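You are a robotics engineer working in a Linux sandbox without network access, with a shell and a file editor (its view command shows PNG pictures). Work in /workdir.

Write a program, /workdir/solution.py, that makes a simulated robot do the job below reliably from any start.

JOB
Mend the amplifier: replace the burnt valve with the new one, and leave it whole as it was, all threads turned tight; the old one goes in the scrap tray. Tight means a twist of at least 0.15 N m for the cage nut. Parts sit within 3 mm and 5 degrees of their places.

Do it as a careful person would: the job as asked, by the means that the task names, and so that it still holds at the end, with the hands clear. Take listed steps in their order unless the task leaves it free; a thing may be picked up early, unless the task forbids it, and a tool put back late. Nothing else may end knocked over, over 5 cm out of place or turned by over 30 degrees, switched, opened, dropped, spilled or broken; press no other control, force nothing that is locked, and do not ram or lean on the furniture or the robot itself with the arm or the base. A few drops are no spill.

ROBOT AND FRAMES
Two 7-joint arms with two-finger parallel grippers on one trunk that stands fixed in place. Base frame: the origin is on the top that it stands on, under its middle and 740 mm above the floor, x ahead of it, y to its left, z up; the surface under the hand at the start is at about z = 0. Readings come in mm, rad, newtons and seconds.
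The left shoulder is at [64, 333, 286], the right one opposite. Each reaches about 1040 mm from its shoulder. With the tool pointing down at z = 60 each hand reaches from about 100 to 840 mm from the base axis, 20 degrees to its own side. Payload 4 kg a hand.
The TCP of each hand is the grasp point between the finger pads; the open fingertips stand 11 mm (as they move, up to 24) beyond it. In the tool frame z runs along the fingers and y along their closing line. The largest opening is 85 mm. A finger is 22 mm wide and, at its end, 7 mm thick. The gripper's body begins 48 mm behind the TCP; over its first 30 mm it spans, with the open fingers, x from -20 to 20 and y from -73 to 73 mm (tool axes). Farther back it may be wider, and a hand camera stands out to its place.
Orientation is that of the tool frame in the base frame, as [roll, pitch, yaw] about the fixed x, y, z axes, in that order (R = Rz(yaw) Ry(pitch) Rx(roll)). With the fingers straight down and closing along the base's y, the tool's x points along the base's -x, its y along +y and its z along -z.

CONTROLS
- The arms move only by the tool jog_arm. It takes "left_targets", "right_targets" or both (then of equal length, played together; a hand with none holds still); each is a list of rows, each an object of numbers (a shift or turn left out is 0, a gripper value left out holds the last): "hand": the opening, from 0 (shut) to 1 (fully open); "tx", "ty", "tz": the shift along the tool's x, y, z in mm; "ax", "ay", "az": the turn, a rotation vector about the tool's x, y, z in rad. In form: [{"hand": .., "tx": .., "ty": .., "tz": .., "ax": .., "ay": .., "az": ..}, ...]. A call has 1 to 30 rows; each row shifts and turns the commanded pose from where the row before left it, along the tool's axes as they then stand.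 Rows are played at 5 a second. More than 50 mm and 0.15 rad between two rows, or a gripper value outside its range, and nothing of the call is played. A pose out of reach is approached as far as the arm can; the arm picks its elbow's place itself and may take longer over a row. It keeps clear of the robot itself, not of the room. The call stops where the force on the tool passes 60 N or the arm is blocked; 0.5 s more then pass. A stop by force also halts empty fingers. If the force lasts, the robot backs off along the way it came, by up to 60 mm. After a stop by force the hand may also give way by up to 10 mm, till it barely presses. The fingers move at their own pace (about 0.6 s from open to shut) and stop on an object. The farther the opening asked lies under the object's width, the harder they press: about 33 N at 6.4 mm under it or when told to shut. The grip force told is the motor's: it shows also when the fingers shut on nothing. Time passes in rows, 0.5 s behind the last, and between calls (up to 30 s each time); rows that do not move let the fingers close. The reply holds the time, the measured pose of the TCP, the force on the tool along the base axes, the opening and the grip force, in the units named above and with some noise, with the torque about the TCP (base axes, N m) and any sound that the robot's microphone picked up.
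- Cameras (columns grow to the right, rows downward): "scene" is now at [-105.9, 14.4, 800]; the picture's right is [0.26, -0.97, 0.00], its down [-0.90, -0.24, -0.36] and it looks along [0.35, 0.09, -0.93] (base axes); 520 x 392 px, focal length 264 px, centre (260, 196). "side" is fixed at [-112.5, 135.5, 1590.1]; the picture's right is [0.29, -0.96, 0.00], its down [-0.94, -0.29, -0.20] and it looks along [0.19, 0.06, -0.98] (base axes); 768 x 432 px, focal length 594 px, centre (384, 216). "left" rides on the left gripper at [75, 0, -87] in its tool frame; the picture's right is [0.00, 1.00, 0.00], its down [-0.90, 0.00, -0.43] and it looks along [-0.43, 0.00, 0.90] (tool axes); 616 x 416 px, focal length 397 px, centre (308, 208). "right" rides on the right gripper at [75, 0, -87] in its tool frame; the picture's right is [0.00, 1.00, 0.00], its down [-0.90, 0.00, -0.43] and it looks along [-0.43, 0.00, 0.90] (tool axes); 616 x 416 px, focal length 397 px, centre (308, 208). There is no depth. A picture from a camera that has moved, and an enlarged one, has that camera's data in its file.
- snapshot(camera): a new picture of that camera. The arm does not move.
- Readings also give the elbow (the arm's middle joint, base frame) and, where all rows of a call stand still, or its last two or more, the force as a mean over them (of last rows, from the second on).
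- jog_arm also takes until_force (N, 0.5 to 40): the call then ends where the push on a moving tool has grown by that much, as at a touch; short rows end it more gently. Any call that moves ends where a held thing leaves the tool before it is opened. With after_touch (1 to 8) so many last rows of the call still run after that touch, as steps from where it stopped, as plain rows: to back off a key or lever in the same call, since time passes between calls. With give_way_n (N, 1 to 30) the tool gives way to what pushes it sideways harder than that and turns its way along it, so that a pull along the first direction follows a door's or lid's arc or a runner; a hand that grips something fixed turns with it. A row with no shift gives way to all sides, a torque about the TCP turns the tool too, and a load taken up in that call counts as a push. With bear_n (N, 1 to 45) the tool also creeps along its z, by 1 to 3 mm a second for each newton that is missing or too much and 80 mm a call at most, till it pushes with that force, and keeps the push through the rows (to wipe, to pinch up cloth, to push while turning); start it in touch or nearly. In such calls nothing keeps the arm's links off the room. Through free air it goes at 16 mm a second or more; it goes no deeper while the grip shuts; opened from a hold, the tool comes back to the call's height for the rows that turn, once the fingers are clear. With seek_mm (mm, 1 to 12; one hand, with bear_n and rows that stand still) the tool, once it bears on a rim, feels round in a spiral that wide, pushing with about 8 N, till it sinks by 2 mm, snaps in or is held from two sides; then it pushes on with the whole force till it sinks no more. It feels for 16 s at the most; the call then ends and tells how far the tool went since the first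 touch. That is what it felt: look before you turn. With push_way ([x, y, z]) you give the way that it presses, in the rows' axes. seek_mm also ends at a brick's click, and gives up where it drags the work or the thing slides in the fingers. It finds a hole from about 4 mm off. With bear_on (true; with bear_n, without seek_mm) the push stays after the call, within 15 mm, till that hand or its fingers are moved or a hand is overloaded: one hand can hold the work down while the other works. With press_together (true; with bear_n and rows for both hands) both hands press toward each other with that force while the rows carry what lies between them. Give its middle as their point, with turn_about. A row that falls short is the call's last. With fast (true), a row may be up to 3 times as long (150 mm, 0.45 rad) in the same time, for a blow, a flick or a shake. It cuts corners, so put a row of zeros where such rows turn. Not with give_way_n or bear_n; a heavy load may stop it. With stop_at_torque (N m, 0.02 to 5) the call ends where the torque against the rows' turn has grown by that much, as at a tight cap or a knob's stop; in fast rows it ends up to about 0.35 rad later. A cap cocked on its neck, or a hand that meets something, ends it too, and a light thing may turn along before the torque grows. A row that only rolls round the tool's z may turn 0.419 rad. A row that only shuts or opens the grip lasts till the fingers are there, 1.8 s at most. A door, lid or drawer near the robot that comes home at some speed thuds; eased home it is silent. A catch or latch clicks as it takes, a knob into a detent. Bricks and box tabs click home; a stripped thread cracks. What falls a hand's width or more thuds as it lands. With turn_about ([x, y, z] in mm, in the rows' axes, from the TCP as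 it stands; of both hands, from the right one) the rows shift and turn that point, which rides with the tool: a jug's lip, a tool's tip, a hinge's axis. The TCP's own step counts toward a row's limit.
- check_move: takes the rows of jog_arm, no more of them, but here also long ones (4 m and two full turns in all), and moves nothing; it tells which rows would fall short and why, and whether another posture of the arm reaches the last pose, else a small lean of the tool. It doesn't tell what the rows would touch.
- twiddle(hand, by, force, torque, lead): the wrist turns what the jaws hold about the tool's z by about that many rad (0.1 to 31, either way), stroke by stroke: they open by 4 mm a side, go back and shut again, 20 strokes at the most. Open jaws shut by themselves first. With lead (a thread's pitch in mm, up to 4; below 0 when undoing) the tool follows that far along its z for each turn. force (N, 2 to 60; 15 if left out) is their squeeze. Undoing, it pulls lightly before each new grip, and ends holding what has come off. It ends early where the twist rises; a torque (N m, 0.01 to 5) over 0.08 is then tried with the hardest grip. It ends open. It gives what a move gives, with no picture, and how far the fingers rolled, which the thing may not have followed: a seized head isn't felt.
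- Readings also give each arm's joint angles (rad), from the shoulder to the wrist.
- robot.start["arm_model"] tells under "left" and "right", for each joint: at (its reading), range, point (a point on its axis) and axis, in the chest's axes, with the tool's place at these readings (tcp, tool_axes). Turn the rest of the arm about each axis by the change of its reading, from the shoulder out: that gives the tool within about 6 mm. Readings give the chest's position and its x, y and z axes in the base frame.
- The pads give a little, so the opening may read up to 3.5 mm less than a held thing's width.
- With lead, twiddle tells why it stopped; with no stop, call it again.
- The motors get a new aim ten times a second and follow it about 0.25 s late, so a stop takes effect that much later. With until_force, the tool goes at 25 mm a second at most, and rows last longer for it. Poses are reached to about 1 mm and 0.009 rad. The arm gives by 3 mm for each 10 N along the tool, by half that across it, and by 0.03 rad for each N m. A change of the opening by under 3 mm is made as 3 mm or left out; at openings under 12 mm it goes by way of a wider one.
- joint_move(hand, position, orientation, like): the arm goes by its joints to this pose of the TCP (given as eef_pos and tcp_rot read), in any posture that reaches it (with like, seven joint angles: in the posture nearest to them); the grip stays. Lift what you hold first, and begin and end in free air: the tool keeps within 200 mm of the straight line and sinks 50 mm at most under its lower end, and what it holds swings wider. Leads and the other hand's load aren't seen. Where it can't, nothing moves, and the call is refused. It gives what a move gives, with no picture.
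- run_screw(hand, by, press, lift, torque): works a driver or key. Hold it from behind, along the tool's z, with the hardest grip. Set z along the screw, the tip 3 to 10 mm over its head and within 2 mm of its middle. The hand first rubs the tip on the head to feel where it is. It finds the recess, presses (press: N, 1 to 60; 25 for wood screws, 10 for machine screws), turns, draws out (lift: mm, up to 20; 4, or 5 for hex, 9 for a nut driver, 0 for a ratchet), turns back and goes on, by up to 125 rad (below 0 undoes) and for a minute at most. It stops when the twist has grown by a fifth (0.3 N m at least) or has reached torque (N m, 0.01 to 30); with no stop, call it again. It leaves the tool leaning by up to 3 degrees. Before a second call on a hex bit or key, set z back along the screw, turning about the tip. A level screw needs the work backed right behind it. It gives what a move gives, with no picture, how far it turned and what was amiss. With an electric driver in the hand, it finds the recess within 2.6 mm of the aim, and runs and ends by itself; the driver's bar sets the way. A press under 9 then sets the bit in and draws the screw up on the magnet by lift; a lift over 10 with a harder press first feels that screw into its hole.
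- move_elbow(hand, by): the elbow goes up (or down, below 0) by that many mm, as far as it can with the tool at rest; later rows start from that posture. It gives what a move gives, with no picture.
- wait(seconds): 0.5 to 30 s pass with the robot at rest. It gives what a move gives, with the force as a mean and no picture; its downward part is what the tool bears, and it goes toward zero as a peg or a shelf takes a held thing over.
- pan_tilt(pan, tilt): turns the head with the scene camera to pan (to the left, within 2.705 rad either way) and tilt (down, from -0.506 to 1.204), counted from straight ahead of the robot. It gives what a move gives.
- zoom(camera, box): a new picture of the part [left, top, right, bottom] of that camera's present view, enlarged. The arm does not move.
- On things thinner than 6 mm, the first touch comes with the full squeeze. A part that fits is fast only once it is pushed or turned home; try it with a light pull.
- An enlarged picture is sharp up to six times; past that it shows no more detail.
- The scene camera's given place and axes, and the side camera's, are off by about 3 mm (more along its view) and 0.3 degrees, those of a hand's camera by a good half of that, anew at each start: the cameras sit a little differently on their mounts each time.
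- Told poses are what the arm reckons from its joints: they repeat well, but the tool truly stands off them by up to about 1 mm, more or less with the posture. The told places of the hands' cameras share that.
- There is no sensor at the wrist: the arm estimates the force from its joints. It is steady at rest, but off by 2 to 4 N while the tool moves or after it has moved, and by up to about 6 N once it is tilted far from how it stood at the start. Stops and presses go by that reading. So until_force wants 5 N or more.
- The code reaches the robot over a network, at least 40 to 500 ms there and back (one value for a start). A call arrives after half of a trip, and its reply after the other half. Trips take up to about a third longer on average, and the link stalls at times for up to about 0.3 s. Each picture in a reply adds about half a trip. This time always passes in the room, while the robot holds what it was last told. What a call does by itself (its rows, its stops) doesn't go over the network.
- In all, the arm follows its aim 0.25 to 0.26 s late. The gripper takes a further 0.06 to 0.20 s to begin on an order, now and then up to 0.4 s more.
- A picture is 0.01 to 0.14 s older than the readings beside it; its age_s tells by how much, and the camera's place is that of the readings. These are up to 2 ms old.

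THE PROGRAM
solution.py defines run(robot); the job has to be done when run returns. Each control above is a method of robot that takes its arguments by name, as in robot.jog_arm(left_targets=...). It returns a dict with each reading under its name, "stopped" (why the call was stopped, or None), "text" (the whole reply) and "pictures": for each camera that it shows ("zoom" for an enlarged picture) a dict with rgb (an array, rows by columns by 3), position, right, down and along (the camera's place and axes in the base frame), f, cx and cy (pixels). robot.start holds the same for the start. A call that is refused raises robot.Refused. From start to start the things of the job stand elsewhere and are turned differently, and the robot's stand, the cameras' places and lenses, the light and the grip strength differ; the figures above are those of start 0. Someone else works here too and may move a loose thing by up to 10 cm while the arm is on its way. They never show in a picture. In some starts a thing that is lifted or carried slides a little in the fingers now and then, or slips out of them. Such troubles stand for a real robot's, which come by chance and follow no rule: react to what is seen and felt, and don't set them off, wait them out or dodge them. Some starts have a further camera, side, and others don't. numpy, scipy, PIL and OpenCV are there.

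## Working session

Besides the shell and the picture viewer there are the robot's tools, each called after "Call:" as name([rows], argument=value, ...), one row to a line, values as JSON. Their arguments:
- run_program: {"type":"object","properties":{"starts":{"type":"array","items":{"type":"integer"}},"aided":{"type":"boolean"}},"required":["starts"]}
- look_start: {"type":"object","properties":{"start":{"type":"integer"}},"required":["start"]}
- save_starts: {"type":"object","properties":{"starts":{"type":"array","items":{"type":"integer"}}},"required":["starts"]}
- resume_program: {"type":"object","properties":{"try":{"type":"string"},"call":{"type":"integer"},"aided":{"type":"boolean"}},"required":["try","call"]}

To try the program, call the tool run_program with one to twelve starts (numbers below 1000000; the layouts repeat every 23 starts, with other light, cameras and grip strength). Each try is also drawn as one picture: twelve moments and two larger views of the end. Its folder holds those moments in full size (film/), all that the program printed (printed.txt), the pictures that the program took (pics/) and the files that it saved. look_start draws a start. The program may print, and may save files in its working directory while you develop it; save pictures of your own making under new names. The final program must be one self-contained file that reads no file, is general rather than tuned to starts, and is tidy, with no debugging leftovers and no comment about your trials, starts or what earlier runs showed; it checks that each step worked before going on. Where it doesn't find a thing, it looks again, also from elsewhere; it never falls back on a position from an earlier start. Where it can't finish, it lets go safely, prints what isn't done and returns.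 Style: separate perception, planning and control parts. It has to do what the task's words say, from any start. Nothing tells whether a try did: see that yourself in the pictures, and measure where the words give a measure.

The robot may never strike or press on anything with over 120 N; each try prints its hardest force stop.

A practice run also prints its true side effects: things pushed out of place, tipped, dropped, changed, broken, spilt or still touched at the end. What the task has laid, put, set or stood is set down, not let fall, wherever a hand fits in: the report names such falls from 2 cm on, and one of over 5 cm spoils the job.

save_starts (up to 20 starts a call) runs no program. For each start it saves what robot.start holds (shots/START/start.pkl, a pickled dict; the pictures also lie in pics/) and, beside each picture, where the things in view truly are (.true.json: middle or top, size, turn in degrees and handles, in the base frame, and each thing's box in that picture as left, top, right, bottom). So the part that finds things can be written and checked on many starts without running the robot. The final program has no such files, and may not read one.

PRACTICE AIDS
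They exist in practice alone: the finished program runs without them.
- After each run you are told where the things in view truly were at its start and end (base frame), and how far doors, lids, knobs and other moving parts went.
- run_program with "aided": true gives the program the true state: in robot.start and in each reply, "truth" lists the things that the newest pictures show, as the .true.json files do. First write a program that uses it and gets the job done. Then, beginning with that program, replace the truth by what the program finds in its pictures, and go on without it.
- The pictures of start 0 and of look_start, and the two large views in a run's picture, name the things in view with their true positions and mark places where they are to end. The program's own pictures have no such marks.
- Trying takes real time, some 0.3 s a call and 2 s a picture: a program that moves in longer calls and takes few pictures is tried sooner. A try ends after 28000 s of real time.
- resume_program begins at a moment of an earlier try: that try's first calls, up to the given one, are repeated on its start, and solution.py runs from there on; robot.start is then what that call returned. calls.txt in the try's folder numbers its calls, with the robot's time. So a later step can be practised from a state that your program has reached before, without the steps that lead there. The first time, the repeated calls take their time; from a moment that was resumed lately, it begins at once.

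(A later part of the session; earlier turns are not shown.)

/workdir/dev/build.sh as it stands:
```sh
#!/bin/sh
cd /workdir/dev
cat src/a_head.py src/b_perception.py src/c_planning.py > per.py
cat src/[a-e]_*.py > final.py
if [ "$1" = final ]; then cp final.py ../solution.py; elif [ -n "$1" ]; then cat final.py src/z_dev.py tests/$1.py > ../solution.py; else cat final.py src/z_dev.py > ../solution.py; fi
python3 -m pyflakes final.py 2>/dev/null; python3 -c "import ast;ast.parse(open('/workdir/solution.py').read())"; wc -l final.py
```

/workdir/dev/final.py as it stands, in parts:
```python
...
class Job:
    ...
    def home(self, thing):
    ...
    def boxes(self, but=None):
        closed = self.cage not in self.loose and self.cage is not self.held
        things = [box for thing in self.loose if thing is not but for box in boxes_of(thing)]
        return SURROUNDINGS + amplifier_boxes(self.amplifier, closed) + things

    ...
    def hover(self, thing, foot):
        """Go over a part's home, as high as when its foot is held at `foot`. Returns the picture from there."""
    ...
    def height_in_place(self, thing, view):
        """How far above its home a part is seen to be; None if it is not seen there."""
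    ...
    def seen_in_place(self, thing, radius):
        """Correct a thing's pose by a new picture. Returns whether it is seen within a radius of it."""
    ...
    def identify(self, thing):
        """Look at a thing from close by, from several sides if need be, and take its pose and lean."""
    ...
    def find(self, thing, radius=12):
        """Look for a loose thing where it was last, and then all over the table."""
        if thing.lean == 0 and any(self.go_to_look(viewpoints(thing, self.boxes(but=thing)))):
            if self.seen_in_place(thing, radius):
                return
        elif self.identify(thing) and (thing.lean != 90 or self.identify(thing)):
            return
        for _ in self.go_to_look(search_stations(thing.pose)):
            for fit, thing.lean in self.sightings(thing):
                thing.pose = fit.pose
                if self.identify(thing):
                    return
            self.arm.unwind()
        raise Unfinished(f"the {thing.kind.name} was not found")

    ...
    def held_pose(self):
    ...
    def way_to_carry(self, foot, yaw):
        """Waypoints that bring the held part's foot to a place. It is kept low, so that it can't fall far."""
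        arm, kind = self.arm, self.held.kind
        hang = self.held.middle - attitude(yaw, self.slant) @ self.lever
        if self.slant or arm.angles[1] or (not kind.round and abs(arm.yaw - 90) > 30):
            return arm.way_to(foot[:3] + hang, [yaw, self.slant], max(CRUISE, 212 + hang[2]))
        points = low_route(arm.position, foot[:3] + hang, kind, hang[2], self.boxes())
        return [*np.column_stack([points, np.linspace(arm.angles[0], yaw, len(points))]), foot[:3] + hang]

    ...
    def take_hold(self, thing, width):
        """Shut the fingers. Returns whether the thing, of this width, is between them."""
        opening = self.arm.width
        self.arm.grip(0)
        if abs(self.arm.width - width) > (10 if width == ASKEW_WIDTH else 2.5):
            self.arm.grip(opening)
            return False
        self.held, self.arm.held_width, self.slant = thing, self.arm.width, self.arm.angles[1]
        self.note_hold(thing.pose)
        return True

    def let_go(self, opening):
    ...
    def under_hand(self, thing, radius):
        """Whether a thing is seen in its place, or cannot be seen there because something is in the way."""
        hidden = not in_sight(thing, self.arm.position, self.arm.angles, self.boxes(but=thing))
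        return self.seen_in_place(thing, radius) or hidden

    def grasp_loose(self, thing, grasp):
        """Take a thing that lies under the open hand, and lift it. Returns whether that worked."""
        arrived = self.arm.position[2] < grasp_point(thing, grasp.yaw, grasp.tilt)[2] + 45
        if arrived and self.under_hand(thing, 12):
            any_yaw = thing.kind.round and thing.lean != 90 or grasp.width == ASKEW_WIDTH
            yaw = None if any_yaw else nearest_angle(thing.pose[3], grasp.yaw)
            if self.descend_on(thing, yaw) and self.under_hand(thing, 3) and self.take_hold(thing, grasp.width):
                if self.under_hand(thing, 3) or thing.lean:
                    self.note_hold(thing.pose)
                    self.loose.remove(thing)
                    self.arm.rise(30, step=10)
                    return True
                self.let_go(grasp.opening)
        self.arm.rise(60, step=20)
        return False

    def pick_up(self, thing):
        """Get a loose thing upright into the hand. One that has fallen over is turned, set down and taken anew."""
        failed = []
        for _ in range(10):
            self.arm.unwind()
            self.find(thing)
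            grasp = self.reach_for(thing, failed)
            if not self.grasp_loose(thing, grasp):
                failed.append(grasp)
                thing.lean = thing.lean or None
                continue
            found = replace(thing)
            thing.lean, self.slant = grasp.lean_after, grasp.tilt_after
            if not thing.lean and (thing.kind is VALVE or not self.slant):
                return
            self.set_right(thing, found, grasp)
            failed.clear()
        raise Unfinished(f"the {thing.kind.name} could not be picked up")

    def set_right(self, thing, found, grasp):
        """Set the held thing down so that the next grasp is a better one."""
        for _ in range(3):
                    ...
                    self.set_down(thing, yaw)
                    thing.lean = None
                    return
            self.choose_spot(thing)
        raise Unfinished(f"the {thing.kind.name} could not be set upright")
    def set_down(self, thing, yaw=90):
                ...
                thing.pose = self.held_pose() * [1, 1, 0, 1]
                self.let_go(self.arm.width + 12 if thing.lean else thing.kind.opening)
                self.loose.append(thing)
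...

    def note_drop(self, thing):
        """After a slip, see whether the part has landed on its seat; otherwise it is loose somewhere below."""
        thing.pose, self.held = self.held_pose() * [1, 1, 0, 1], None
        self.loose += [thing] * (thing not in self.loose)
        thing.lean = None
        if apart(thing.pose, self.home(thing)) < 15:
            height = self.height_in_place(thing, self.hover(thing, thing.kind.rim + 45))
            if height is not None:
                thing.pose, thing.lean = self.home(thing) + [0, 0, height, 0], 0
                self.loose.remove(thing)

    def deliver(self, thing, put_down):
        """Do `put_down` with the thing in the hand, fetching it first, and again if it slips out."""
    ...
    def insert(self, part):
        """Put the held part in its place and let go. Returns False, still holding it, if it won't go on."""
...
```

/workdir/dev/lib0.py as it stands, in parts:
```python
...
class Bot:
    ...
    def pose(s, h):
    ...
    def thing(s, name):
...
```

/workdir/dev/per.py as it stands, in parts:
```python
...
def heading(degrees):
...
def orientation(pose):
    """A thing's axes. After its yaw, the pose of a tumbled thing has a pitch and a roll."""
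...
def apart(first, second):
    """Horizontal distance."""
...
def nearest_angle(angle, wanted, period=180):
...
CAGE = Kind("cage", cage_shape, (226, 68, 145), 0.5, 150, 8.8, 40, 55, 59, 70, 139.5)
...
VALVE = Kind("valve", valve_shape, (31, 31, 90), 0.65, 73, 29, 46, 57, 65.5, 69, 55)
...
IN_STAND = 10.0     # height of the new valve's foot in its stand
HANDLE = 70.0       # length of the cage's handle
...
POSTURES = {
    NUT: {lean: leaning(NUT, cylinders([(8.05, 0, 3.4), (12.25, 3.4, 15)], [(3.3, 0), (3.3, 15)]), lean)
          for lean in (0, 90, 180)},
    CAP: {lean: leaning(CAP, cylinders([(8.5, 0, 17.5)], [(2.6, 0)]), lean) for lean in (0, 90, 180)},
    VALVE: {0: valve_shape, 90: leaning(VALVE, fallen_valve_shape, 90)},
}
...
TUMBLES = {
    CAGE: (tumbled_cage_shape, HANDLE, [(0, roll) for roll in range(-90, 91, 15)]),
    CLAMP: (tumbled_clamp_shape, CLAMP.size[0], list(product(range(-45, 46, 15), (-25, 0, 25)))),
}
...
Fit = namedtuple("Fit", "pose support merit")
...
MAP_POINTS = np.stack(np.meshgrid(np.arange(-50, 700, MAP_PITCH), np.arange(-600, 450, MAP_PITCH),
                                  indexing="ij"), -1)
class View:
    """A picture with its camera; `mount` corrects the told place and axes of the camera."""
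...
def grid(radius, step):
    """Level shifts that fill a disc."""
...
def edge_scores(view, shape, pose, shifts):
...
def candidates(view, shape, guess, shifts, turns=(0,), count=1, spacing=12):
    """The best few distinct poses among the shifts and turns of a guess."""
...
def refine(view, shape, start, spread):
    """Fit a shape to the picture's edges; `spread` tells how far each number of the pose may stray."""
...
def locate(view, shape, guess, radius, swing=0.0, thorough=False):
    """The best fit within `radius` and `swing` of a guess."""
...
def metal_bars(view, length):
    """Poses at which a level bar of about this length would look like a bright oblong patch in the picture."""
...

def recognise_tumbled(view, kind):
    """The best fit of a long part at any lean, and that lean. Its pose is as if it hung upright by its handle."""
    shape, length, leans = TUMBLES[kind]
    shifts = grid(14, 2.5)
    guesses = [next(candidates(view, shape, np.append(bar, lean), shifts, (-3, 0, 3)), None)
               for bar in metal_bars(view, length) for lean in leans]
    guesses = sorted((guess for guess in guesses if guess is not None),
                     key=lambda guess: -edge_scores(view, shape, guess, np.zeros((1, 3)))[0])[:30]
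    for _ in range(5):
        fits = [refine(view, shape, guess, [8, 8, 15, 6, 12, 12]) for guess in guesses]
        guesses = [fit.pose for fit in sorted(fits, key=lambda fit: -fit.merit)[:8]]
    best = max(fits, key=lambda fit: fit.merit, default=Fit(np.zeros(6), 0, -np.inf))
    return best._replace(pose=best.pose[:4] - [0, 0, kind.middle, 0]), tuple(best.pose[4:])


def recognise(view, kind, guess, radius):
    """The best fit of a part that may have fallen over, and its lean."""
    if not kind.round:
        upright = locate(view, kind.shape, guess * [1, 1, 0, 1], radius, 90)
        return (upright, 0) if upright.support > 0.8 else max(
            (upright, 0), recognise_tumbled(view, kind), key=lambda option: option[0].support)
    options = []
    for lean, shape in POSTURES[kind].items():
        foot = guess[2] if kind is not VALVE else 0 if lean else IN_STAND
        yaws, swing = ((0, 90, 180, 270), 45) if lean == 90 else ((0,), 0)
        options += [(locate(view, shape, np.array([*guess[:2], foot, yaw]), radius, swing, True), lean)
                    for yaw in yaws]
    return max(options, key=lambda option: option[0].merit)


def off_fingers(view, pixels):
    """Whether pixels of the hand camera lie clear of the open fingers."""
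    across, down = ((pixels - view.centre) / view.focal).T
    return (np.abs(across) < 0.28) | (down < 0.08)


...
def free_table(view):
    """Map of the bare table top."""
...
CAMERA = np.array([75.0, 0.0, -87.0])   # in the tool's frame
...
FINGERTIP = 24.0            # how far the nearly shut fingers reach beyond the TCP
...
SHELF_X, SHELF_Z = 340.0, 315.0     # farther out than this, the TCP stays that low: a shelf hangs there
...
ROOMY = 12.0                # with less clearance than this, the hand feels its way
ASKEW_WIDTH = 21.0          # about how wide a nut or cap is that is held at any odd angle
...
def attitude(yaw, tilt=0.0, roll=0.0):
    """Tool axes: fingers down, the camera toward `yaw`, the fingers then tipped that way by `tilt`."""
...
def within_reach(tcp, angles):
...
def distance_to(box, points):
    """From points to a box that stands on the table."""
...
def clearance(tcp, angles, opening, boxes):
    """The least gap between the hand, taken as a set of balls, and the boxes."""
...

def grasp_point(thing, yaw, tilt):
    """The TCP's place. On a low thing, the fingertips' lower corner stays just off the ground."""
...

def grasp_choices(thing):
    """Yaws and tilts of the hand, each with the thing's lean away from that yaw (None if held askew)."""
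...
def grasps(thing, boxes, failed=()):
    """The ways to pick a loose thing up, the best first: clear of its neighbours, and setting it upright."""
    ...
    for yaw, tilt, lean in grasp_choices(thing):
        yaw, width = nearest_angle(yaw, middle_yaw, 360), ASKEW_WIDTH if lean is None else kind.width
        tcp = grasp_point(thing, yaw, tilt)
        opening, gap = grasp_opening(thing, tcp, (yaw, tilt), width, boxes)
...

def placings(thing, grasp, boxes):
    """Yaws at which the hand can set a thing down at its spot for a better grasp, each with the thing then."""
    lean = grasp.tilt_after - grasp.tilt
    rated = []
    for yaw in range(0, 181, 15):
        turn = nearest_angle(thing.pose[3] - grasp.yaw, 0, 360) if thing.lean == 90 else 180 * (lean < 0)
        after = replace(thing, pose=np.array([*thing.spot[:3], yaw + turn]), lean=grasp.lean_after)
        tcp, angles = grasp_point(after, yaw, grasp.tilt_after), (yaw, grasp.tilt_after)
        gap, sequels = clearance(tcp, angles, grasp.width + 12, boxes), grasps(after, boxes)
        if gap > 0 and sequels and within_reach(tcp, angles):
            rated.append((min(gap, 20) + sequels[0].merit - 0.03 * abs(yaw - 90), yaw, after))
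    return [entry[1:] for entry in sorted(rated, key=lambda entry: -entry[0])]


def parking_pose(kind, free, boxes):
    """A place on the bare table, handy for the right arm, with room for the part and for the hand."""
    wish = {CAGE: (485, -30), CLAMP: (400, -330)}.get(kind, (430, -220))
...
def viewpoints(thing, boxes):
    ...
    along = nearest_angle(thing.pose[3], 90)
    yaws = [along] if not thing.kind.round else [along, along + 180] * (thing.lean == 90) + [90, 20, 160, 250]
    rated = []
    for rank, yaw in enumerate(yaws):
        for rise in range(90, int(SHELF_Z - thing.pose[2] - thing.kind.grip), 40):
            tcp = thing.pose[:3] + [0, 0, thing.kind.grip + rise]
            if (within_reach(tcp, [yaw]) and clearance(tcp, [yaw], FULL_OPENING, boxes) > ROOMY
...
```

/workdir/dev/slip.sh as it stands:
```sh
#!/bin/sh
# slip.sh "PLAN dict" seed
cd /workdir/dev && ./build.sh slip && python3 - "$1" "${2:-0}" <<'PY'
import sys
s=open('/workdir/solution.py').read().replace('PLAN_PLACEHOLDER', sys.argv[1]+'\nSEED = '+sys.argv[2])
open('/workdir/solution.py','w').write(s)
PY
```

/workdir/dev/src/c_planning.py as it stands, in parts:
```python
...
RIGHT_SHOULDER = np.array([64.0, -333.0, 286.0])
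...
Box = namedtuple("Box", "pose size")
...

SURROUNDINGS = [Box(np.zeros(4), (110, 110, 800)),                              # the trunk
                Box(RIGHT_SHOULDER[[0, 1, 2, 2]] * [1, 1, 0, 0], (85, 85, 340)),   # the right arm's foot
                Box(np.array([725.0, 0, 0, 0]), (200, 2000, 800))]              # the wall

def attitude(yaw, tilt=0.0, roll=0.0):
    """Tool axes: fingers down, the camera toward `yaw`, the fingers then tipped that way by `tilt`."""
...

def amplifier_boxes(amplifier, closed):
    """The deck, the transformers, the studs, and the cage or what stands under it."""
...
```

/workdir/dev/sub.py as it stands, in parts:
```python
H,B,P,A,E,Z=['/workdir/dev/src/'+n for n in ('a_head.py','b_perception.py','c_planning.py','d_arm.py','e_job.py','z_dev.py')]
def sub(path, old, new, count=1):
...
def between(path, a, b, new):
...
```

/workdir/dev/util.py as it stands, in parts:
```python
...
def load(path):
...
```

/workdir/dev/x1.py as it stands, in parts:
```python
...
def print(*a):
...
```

```bash
cd /workdir/dev; cat sub.py; cp -r src old/src_043pre; cat > /tmp/ed.py <<'EOF'
import sys; sys.path.insert(0,'/workdir/dev')
from sub import *
between(B,'def recognise_tumbled','def off_fingers','''def recognise_tumbled(view, kind):
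    """The best fit of a long part at any lean, and that lean. Its pose is as if it hung upright by its handle."""
    shape, length, leans = TUMBLES[kind]
    corners = np.array([*product((-0.5, 0.5), (-0.5, 0.5), [0])]) * kind.size - [0, 0, kind.middle]

    def rating(fit):
        under_table = -(fit.pose[2] + corners @ orientation(fit.pose)[2]).min()
        return fit.merit - 3 * max(under_table - 4, 0)

    guesses = [guess for bar in metal_bars(view, length) for lean in leans
               for guess in candidates(view, shape, np.append(bar, lean), grid(14, 2.5), (-3, 0, 3))]
    guesses = sorted(guesses, key=lambda guess: -edge_scores(view, shape, guess, np.zeros((1, 3)))[0])[:30]
    for _ in range(5):
        fits = sorted((refine(view, shape, guess, [8, 8, 15, 6, 12, 12]) for guess in guesses), key=rating)
        guesses = [fit.pose for fit in fits[-8:]]
    best = fits[-1] if fits else Fit(np.zeros(6), 0, 0)
    return best._replace(pose=best.pose[:4] - [0, 0, kind.middle, 0]), tuple(best.pose[4:])


def recognise(view, kind, guess, radius):
    """The best fit of a part that may have fallen over, and its lean."""
    if not kind.round:
        upright = locate(view, kind.shape, guess * [1, 1, 0, 1], radius, 90)
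        fit, lean = (upright, 0) if upright.support > 0.8 else recognise_tumbled(view, kind)
        return (fit, lean) if fit.support > max(upright.support, 0.68) else (upright, 0)
    options = []
    for lean, shape in POSTURES[kind].items():
        foot = guess[2] if kind is not VALVE or guess[2] > 20 else 0 if lean else IN_STAND
        yaws, swing = ((0, 90, 180, 270), 45) if lean == 90 else ((0,), 0)
        options += [(locate(view, shape, np.array([*guess[:2], foot, yaw]), radius, swing, True), lean)
                    for yaw in yaws]
    return max(options, key=lambda option: option[0].merit)


''')
between(P,'def grasp_point','def grasp_choices','''def by_ends(thing, yaw):
    """Whether the hand at this yaw would pinch a long part's handle by its ends."""
    return not thing.kind.round and abs(heading(yaw - thing.pose[3])[0]) < 0.5


def grasp_point(thing, yaw, tilt):
    """The TCP's place. On a low thing, the fingertips' lower corner stays just off the ground."""
    kind, along = thing.kind, attitude(yaw, tilt)[:, 2]
    if thing.tumbled:
        return thing.pose[:3] + thing.middle - (4 if by_ends(thing, yaw) else kind.grip - kind.middle) * along
    if not thing.lean and (not tilt or kind is VALVE):
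        return thing.pose[:3] + [0, 0, kind.grip]
    sine = heading(tilt)[1]
    return thing.pose[:3] + [*6 * sine * heading(yaw), 1.5 + 11 * abs(sine)] - FINGERTIP * along


def grasp_opening(thing, tcp, angles, width, boxes):
    """The usual opening if there is room for it, else a narrow one; and the hand's clearance with it."""
    narrow = width + 10 + width // 35 * 2.5
    for opening in (narrow if thing.lean and thing.kind.round else max(thing.kind.opening, narrow), narrow):
        gap = clearance(tcp, angles, opening, boxes)
        if gap > ROOMY:
            break
    return opening, gap


def in_sight(thing, tcp, angles, boxes):
    target = thing.pose[:3] + (thing.middle if thing.tumbled else [0, 0, 20])
    sight = np.linspace(target, tcp + attitude(*angles) @ CAMERA, 16)
    return all(distance_to(box, sight).min() > 0 for box in boxes)


''')
sub(P,'''    if not kind.round:
        return [(nearest_angle(yaw, 90), 0, 0)]
''','''    if thing.tumbled:
        pitch, roll = thing.lean
        across = [(yaw, -pitch, -pitch), (yaw + 180, pitch, pitch)]
        return [(yaw - 90, 0, 0), (yaw + 90, 0, 0)] if kind is CAGE and abs(roll) > 10 else across
    if not kind.round:
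        return [(nearest_angle(yaw, 90), 0, 0)]
''')
sub(P,'''        yaw, width = nearest_angle(yaw, middle_yaw, 360), ASKEW_WIDTH if lean is None else kind.width
''','''        yaw = nearest_angle(yaw, middle_yaw, 360)
        width = ASKEW_WIDTH if lean is None else HANDLE if by_ends(thing, yaw) else kind.width
''')
between(P,'def placings','def parking_pose','''def placings(thing, grasp, boxes):
    """Yaws at which the hand can set a thing down at its spot for a better grasp, each with the thing then."""
    turn = nearest_angle(thing.pose[3] - grasp.yaw, 0, 360)
    if thing.lean != 90 and thing.kind.round:
        turn = 180 * (grasp.tilt_after < grasp.tilt)
    rated = []
    for yaw in range(0, 181, 15) if thing.kind.round else (0, 180) if grasp.width == HANDLE else (90,):
        after = replace(thing, pose=np.array([*thing.spot[:3], yaw + turn]), lean=grasp.lean_after)
        tcp, angles = grasp_point(after, yaw, grasp.tilt_after), (yaw, grasp.tilt_after)
        gap, sequels = clearance(tcp, angles, grasp.width + 12, boxes), grasps(after, boxes)
        if gap > 0 and sequels and within_reach(tcp, angles):
            rated.append((min(gap, 20) + sequels[0].merit - 0.03 * abs(yaw - grasp.yaw * thing.tumbled - 90 * (not thing.tumbled)), yaw, after))
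    return [entry[1:] for entry in sorted(rated, key=lambda entry: -entry[0])]


''')
sub(P,'0.03 * abs(yaw - grasp.yaw * thing.tumbled - 90 * (not thing.tumbled))','0.03 * abs(yaw - 90) - 0.01 * abs(yaw - grasp.yaw)')
sub(P,'''            rated.append((min(gap, 20) + sequels[0].merit - 0.03 * abs(yaw - 90) - 0.01 * abs(yaw - grasp.yaw), yaw, after))
''','''            merit = min(gap, 20) + sequels[0].merit - 0.03 * abs(yaw - 90) - 0.01 * abs(yaw - grasp.yaw)
            rated.append((merit, yaw, after))
''')
sub(P,'''    yaws = [along] if not thing.kind.round else [along, along + 180] * (thing.lean == 90) + [90, 20, 160, 250]
    rated = []
    for rank, yaw in enumerate(yaws):
        for rise in range(90, int(SHELF_Z - thing.pose[2] - thing.kind.grip), 40):
''','''    yaws = [along, along + 180] * (thing.lean == 90) + [90, 20, 160, 250] if thing.kind.round else [along]
    rated = []
    for rank, yaw in enumerate(yaws + [along - 90, along + 90] * thing.tumbled):
        highest = SHELF_Z - thing.pose[2] - thing.kind.grip
        for rise in np.arange(min(170, highest - 1) if thing.tumbled else 90, highest, 40):
''')
sub(E,'''        elif self.identify(thing) and (thing.lean''','''        elif thing.kind.round and self.identify(thing) and (thing.lean''')
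sub(E,'''(not kind.round and abs(arm.yaw - 90) > 30):''','''(not kind.round and abs(heading(arm.yaw + self.twist)[0]) > 0.5):''')
sub(E,'''(10 if width == ASKEW_WIDTH else 2.5)''','''(10 if width == ASKEW_WIDTH else 5 if thing.tumbled else 2.5)''')
sub(E,'''        return self.seen_in_place(thing, radius) or hidden''','''        return thing.tumbled or self.seen_in_place(thing, radius) or hidden''')
sub(E,'''nearest_angle(thing.pose[3], grasp.yaw)''','''nearest_angle(thing.pose[3], grasp.yaw, 90)''')
sub(E,'''                    self.arm.rise(30, step=10)
                    return True''','''                    self.arm.rise(30 - min(thing.pose[2], 0), step=10)
                    return True''')
sub(E,'''            if not thing.lean and (thing.kind is VALVE or not self.slant):''','''            if not (thing.lean or found.tumbled) and (thing.kind is VALVE or not self.slant):''')
sub(E,'''                    thing.lean = None
                    return
            self.choose_spot''','''                    thing.lean = None if thing.kind.round else 0
                    return
            self.choose_spot''')
sub(E,'''self.let_go(self.arm.width + 12 if thing.lean else thing.kind.opening)''','''self.let_go(max(self.arm.width + 12, 0 if thing.lean else thing.kind.opening))''')
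between(E,'    def note_drop','    def deliver','''    def note_drop(self, thing):
        """After a slip, see whether the part has landed on its seat; otherwise it is loose somewhere below."""
        last, self.held = self.held_pose(), None
        thing.pose, thing.lean = last * [1, 1, 0, 1], None
        self.loose += [thing] * (thing not in self.loose)
        if apart(last, self.home(thing)) < 15:
            height = self.height_in_place(thing, self.hover(thing, max(thing.kind.rim + 45, last[2])))
            if height is not None:
                thing.pose, thing.lean = self.home(thing) + [0, 0, height, 0], 0
                self.loose.remove(thing)

''')
EOF
python3 /tmp/ed.py && ./build.sh && timeout 550 python3 t40.py
```

```text
H,B,P,A,E,Z=['/workdir/dev/src/'+n for n in ('a_head.py','b_perception.py','c_planning.py','d_arm.py','e_job.py','z_dev.py')]
def sub(path, old, new, count=1):
    s = open(path).read()
    assert s.count(old) >= 1, (path, old)
    open(path, 'w').write(s.replace(old, new, count))
def between(path, a, b, new):
    s=open(path).read(); i=s.index(a); j=s.index(b, i); open(path,'w').write(s[:i]+new+s[j:])
1728 final.py
038_start1 17 3 0.8s s=0.82 m=63 [212.48 116.01 227.9  -87.12   5.89  29.18] (array([ 0.2 , -1.65, -1.71]), array([177., 148.]))
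038_start1 18 0 0.0s s=0.00 m=0 [0. 0. 0. 0. 0. 0.] (array([245., 122., 235.]), array([82., -3.]))
038_start1 19 7 1.3s s=0.46 m=-8 [302.07 255.69  99.27 -94.45   1.68 -82.51] (array([   9.14, -139.1 ,   77.46]), array([204., 285.]))
038_start1 20 15 2.1s s=0.70 m=35 [213.65 112.28 217.72 -87.09   4.58  27.47] (array([0.72, 3.41, 9.53]), array([417.,  28.]))
038_start1 21 0 0.0s s=0.00 m=0 [0. 0. 0. 0. 0. 0.] (array([245., 122., 235.]), array([-52., 139.]))
038_start1 22 5 1.0s s=0.45 m=-11 [186.17 214.97 242.24 -87.13   9.08  85.87] (array([ -7.87, -97.08, -69.48]), array([371., 332.]))
038_start1 23 0 0.0s s=0.00 m=0 [0. 0. 0. 0. 0. 0.] (array([245., 122., 235.]), array([-364., -507.]))
038_start1 24 0 0.0s s=0.00 m=0 [0. 0. 0. 0. 0. 0.] (array([245., 122., 235.]), array([ 502., -746.]))
038_start1 25 6 1.0s s=0.11 m=-63 [ 393.86 -481.4   173.2   -27.06   -2.8   -50.83] (array([-127.07,  650.59,   37.07]), array([-2083., -4449.]))
038_start1 26 0 0.0s s=0.00 m=0 [0. 0. 0. 0. 0. 0.] (array([245., 122., 235.]), array([3059., -752.]))
038_start1 27 10 1.5s s=0.19 m=-53 [  96.09 -296.72   74.55 -179.15    2.22   90.  ] (array([147.91, 485.71,  93.45]), array([  -591., -12784.]))
038_start1 28 0 0.0s s=0.00 m=0 [0. 0. 0. 0. 0. 0.] (array([245., 122., 235.]), array([1674.,  162.]))
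038_start1 29 0 0.0s s=0.00 m=0 [0. 0. 0. 0. 0. 0.] (array([245., 122., 235.]), array([357.,  16.]))
038_start9 17 8 1.2s s=0.46 m=-7 [100.66  44.44 137.56 -86.97  -0.14 -40.42] (array([382.72, -68.02, -38.55]), array([469., 245.]))
038_start9 18 12 1.7s s=0.51 m=1 [333.61 -80.95  72.01 113.14  -4.69 -89.79] (array([ 44.79,  28.6 , -23.76]), array([493.,  -3.]))
038_start9 19 12 1.6s s=0.65 m=19 [170.07 102.51 173.14 -90.29  -6.26  -2.02] (array([ 272.33, -121.21,  -58.58]), array([574., 197.]))
038_start9 20 0 0.0s s=0.00 m=0 [0. 0. 0. 0. 0. 0.] (array([440., -26., 115.]), array([297., 251.]))
038_start9 21 2 0.6s s=0.59 m=16 [180.74 224.31 258.07 -91.23   0.1  -94.69] (array([ 326.02, -251.74, -215.55]), array([516., 356.]))
038_start9 22 0 0.0s s=0.00 m=0 [0. 0. 0. 0. 0. 0.] (array([440., -26., 115.]), array([653., -57.]))
038_start9 23 9 1.4s s=0.60 m=16 [ 250.64 -497.28   99.87  -91.97   -4.06  -90.1 ] (array([256.32, 468.97, -51.99]), array([653., 347.]))
038_start9 24 7 1.1s s=0.82 m=45 [ 466.8   -86.77   47.   -155.09   -8.15  -89.47] (array([1.49, 0.04, 1.62]), array([268.,   6.]))
038_start9 25 0 0.0s s=0.00 m=0 [0. 0. 0. 0. 0. 0.] (array([440., -26., 115.]), array([ 249., -465.]))
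038_start9 26 0 0.0s s=0.00 m=0 [0. 0. 0. 0. 0. 0.] (array([440., -26., 115.]), array([863., 194.]))
038_start9 27 9 1.5s s=0.28 m=-38 [ 139.01 -346.93  157.26 -162.48   -4.87    0.33] (array([306.3, 323. , -42.5]), array([ 645., -633.]))
038_start9 28 0 0.0s s=0.00 m=0 [0. 0. 0. 0. 0. 0.] (array([440., -26., 115.]), array([782., 337.]))
038_start9 29 0 0.0s s=0.00 m=0 [0. 0. 0. 0. 0. 0.] (array([440., -26., 115.]), array([243., 287.]))
038_start9 30 0 0.0s s=0.00 m=0 [0. 0. 0. 0. 0. 0.] (array([440., -26., 115.]), array([356., 198.]))
039_start42 17 6 1.1s s=0.78 m=51 [575.1  -20.59  33.05 -85.89   0.42 -90.01] (array([-0.27,  0.39,  0.93]), array([391., 139.]))
039_start42 18 6 1.1s s=0.86 m=86 [574.67 -20.12  31.35 -85.94  -0.12 -91.03] (array([ 0.15, -0.15,  1.44]), array([379., 155.]))
039_start42 19 0 0.0s s=0.00 m=0 [0. 0. 0. 0. 0. 0.] (array([508., -25., 101.]), array([357.,  84.]))
039_start42 20 0 0.0s s=0.00 m=0 [0. 0. 0. 0. 0. 0.] (array([508., -25., 101.]), array([337.,  78.]))
039_start42 21 6 1.1s s=0.80 m=66 [574.38 -20.49  33.35  94.07  -0.52  89.39] (array([0.45, 0.25, 1.36]), array([239., 116.]))
039_start42 22 0 0.0s s=0.00 m=0 [0. 0. 0. 0. 0. 0.] (array([508., -25., 101.]), array([356.,   7.]))
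039_start42 23 0 0.0s s=0.00 m=0 [0. 0. 0. 0. 0. 0.] (array([508., -25., 101.]), array([365., 244.]))
039_start42 24 10 1.5s s=0.52 m=2 [ 178.13  105.62  227.52 -113.56   -2.32   -0.02] (array([ 330.97, -128.14, -126.58]), array([635., 191.]))
039_start42 25 0 0.0s s=0.00 m=0 [0. 0. 0. 0. 0. 0.] (array([508., -25., 101.]), array([733., -53.]))
039_start42 26 0 0.0s s=0.00 m=0 [0. 0. 0. 0. 0. 0.] (array([508., -25., 101.]), array([ 377., -439.]))
039_start42 27 6 1.1s s=0.63 m=17 [ 311.64  319.89  171.08 -187.59   34.37   -0.92] (array([ 158.73, -340.96,  -81.79]), array([569., 347.]))
039_start42 28 7 1.2s s=0.13 m=-77 [ 111.3  -314.92  104.28 -179.2     1.3    89.52] (array([395.75, 356.91, -69.73]), array([ 762., -596.]))
039_start42 29 12 1.8s s=0.24 m=-43 [ 196.1  -646.02   70.4   -89.81   -2.78   92.8 ] (array([244.98, 620.64, -39.67]), array([781., 358.]))
039_start42 30 5 0.9s s=0.70 m=48 [575.64 -19.89  31.83 -85.89  -0.09 -90.07] (array([-0.82, -0.31,  2.09]), array([308., 185.]))
038_start3 26 2 0.5s s=0.99 m=72 [252.67 -33.94  46.63 -82.59  23.19   2.86] (array([ 0.33, -1.85, -3.8 ]), array([273., 125.]))
038_start3 27 4 0.7s s=0.96 m=84 [253.08 -32.92  49.51 -82.67  23.65   2.51] (array([-0.06, -2.89, -6.68]), array([283., 118.]))
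038_start3 28 7 1.0s s=0.96 m=84 [254.24 -35.74  44.97 -82.53  22.61   0.96] (array([-1.17, -0.03, -2.12]), array([264., 156.]))
038_start3 29 2 0.5s s=0.99 m=90 [251.5  -33.94  46.35 -82.55  23.14   3.69] (array([ 1.47, -1.85, -3.52]), array([327., 209.]))
038_start3 30 0 0.0s s=0.00 m=0 [0. 0. 0. 0. 0. 0.] (array([253., -35.,  43.]), array([394., -40.]))
038_start3 31 0 0.0s s=0.00 m=0 [0. 0. 0. 0. 0. 0.] (array([253., -35.,  43.]), array([376., 203.]))
038_start3 32 2 0.4s s=0.34 m=-22 [520.22 -88.43 312.27 -69.19  41.42  38.6 ] (array([-268.02,   52.02, -270.1 ]), array([34., 18.]))
038_start3 33 7 0.8s s=0.25 m=-32 [457.6  187.72 212.54 178.45  -2.31 -17.52] (array([-204.54, -223.32, -169.64]), array([119., 256.]))
038_start3 34 0 0.0s s=0.00 m=0 [0. 0. 0. 0. 0. 0.] (array([253., -35.,  43.]), array([355., 355.]))
038_start3 35 0 0.0s s=0.00 m=0 [0. 0. 0. 0. 0. 0.] 
038_start3 36 2 0.4s s=0.33 m=-23 [ 534.54 -304.74  288.66  -79.     25.24   -1.  ] 
038_start3 37 8 0.8s s=0.92 m=78 [250.12 -35.02  49.25 -82.43  24.     3.81] (array([ 2.85, -0.8 , -6.43]), array([336.,  88.]))
037_start36 56 2 0.4s s=0.99 m=90 [ 357.18 -250.56   22.83  -90.57    7.39    1.05] (array([-1.22,  0.31,  0.16]), array([355., 260.]))
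037_start36 57 4 0.6s s=0.99 m=90 [ 357.67 -249.89   24.31  -90.56    7.79    1.02] (array([-1.7 , -0.38, -1.33]), array([333., 185.]))
037_start36 58 2 0.5s s=0.99 m=90 [ 357.17 -250.84   22.24  -90.54    7.36    0.56] (array([-1.19,  0.58,  0.74]), array([304., 177.]))
037_start36 59 2 0.5s s=0.96 m=84 [ 357.22 -250.93   22.16  -90.55    7.39    1.02] (array([-1.26,  0.68,  0.83]), array([298., 237.]))
037_start36 60 2 0.5s s=0.99 m=90 [ 355.33 -250.5    22.38  -88.18    6.97    1.96] (array([-1.39,  0.26,  0.6 ]), array([299., 183.]))
```

```bash
cd /workdir/dev; ls tests; cat tests/wall.py 2>/dev/null | head -40; grep -h "TEST" ../runs/042_*/log.txt | head
```

```text
cage.py
drop.py
hand.py
slip.py
wall.py


def _test(robot):
    job = Job(robot); arm = job.arm
    arm.move([300, *arm.aim[1:]])
    free = free_table(job.look_from_head(LOOKOUTS[1]))
    for y in (-250, -20):
        edge = MAP_POINTS[free][np.abs(MAP_POINTS[free][:, 1] - y) < 8][:, 0].max()
        arm.travel([530, y, 60], [180], opening=85)
        rows, end = arm.rows([arm.aim + [130, 0, 0]], 5)
        stopped = arm.call('jog_arm', right_targets=rows, until_force=6)
        print(y, 'table edge', edge, 'back of hand', arm.position[0] + 56, bool(stopped))
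        arm.reset_aim(); arm.move([520, y, 60])
_run = _test
```

```bash
cd /workdir/dev; cat > /tmp/t.py <<'EOF'
import sys; sys.path.insert(0,'/workdir/dev')
from util import *
from per import *
import pickle,glob
for k in list(range(100,130)):
    try: s=pickle.load(open(f'/workdir/shots/{k}/start.pkl','rb'))
    except Exception as e: print(k,e); continue
    v=View(s['pictures']['scene']); free=free_table(v)
    X=MAP_POINTS[...,0]; 
    far=[X[:,j][free[:,j]].max() for j in range(free.shape[1]) if free[:,j].any()]
    print(k, MAP_POINTS[free.sum(1)>30,0,0].max(), np.percentile(far,[30,50,70,90]))
EOF
python3 /tmp/t.py; grep -h "table edge" ../runs/042_*/printed.txt
```

```text
100 640.0 [635. 635. 640. 640.]
101 630.0 [630. 630. 630. 630.]
102 630.0 [630. 630. 630. 630.]
103 635.0 [630. 635. 635. 635.]
104 630.0 [625. 625. 630. 630.]
105 625.0 [625. 625. 625. 625.]
106 625.0 [625. 625. 625. 625.]
107 635.0 [630. 635. 635. 635.]
108 635.0 [635. 635. 635. 635.]
109 635.0 [630. 630. 635. 635.]
110 630.0 [630. 630. 630. 630.]
111 645.0 [640. 640. 640. 645.]
112 640.0 [640. 640. 640. 640.]
113 640.0 [635. 635. 635. 640.]
114 625.0 [620. 620. 625. 625.]
115 630.0 [625. 630. 630. 630.]
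116 625.0 [625. 625. 625. 625.]
117 635.0 [635. 635. 635. 635.]
118 635.0 [630. 630. 630. 635.]
119 635.0 [630. 635. 635. 635.]
120 630.0 [630. 630. 630. 630.]
121 645.0 [640. 640. 640. 645.]
122 585.0 [583.5 585.  585.  585. ]
123 635.0 [630. 630. 630. 635.]
124 645.0 [640. 645. 645. 645.]
125 630.0 [630. 630. 630. 635.]
126 635.0 [635. 635. 635. 635.]
127 630.0 [625. 625. 630. 630.]
128 635.0 [630. 630. 635. 635.]
129 630.0 [625. 625. 625. 630.]
-250 table edge 625.0 back of hand 652.8 True
-20 table edge 625.0 back of hand 651.8 True
-250 table edge 635.0 back of hand 653.1 True
-20 table edge 635.0 back of hand 652.3 True
-250 table edge 600.0 back of hand 602.8 True
-20 table edge 600.0 back of hand 603.0 True
```

```bash
cd /workdir/dev; cat > /tmp/ed.py <<'EOF'
import sys; sys.path.insert(0,'/workdir/dev')
from sub import *
between(P,'SURROUNDINGS = [','def attitude','''
''')
sub(P,'''def amplifier_boxes(''','''def surroundings(free):
    """The trunk, the right arm's foot, and the wall behind the far edge of the table."""
    wall = MAP_POINTS[free.sum(1) > 30, 0, 0].max() + 5
    return [Box(np.zeros(4), (110, 110, 800)), Box(np.array([*RIGHT_SHOULDER[:2], 0, 0]), (85, 85, 340)),
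            Box(np.array([wall + 100, 0, 0, 0]), (200, 2000, 800))]


def amplifier_boxes(''')
sub(E,'return SURROUNDINGS + amp','return surroundings(self.free) + amp')
EOF
python3 /tmp/ed.py; sed -n 14,28p src/c_planning.py; ./slip.sh "{('cage','off'):0.5,('cage','in'):0.4,('clamp','off'):0.5,('clamp','in'):0.5}" 1
```

```text
LEAST_TILT, GREATEST_TILT = -45, 65     # beyond these, the hand would touch the table
ROOMY = 12.0                # with less clearance than this, the hand feels its way
ASKEW_WIDTH = 21.0          # about how wide a nut or cap is that is held at any odd angle

Box = namedtuple("Box", "pose size")

# A way to pick a thing up. Set down with the hand at `tilt_after`, the thing has the lean `lean_after`.
Grasp = namedtuple("Grasp", "yaw tilt width opening gap tilt_after lean_after merit")


def attitude(yaw, tilt=0.0, roll=0.0):
    """Tool axes: fingers down, the camera toward `yaw`, the fingers then tipped that way by `tilt`."""
    cos, sin = heading(tilt)
    return about_z(yaw) @ [[cos, 0, sin], [0, -1, 0], [sin, 0, -cos]] @ about_z(roll)

1731 final.py
```

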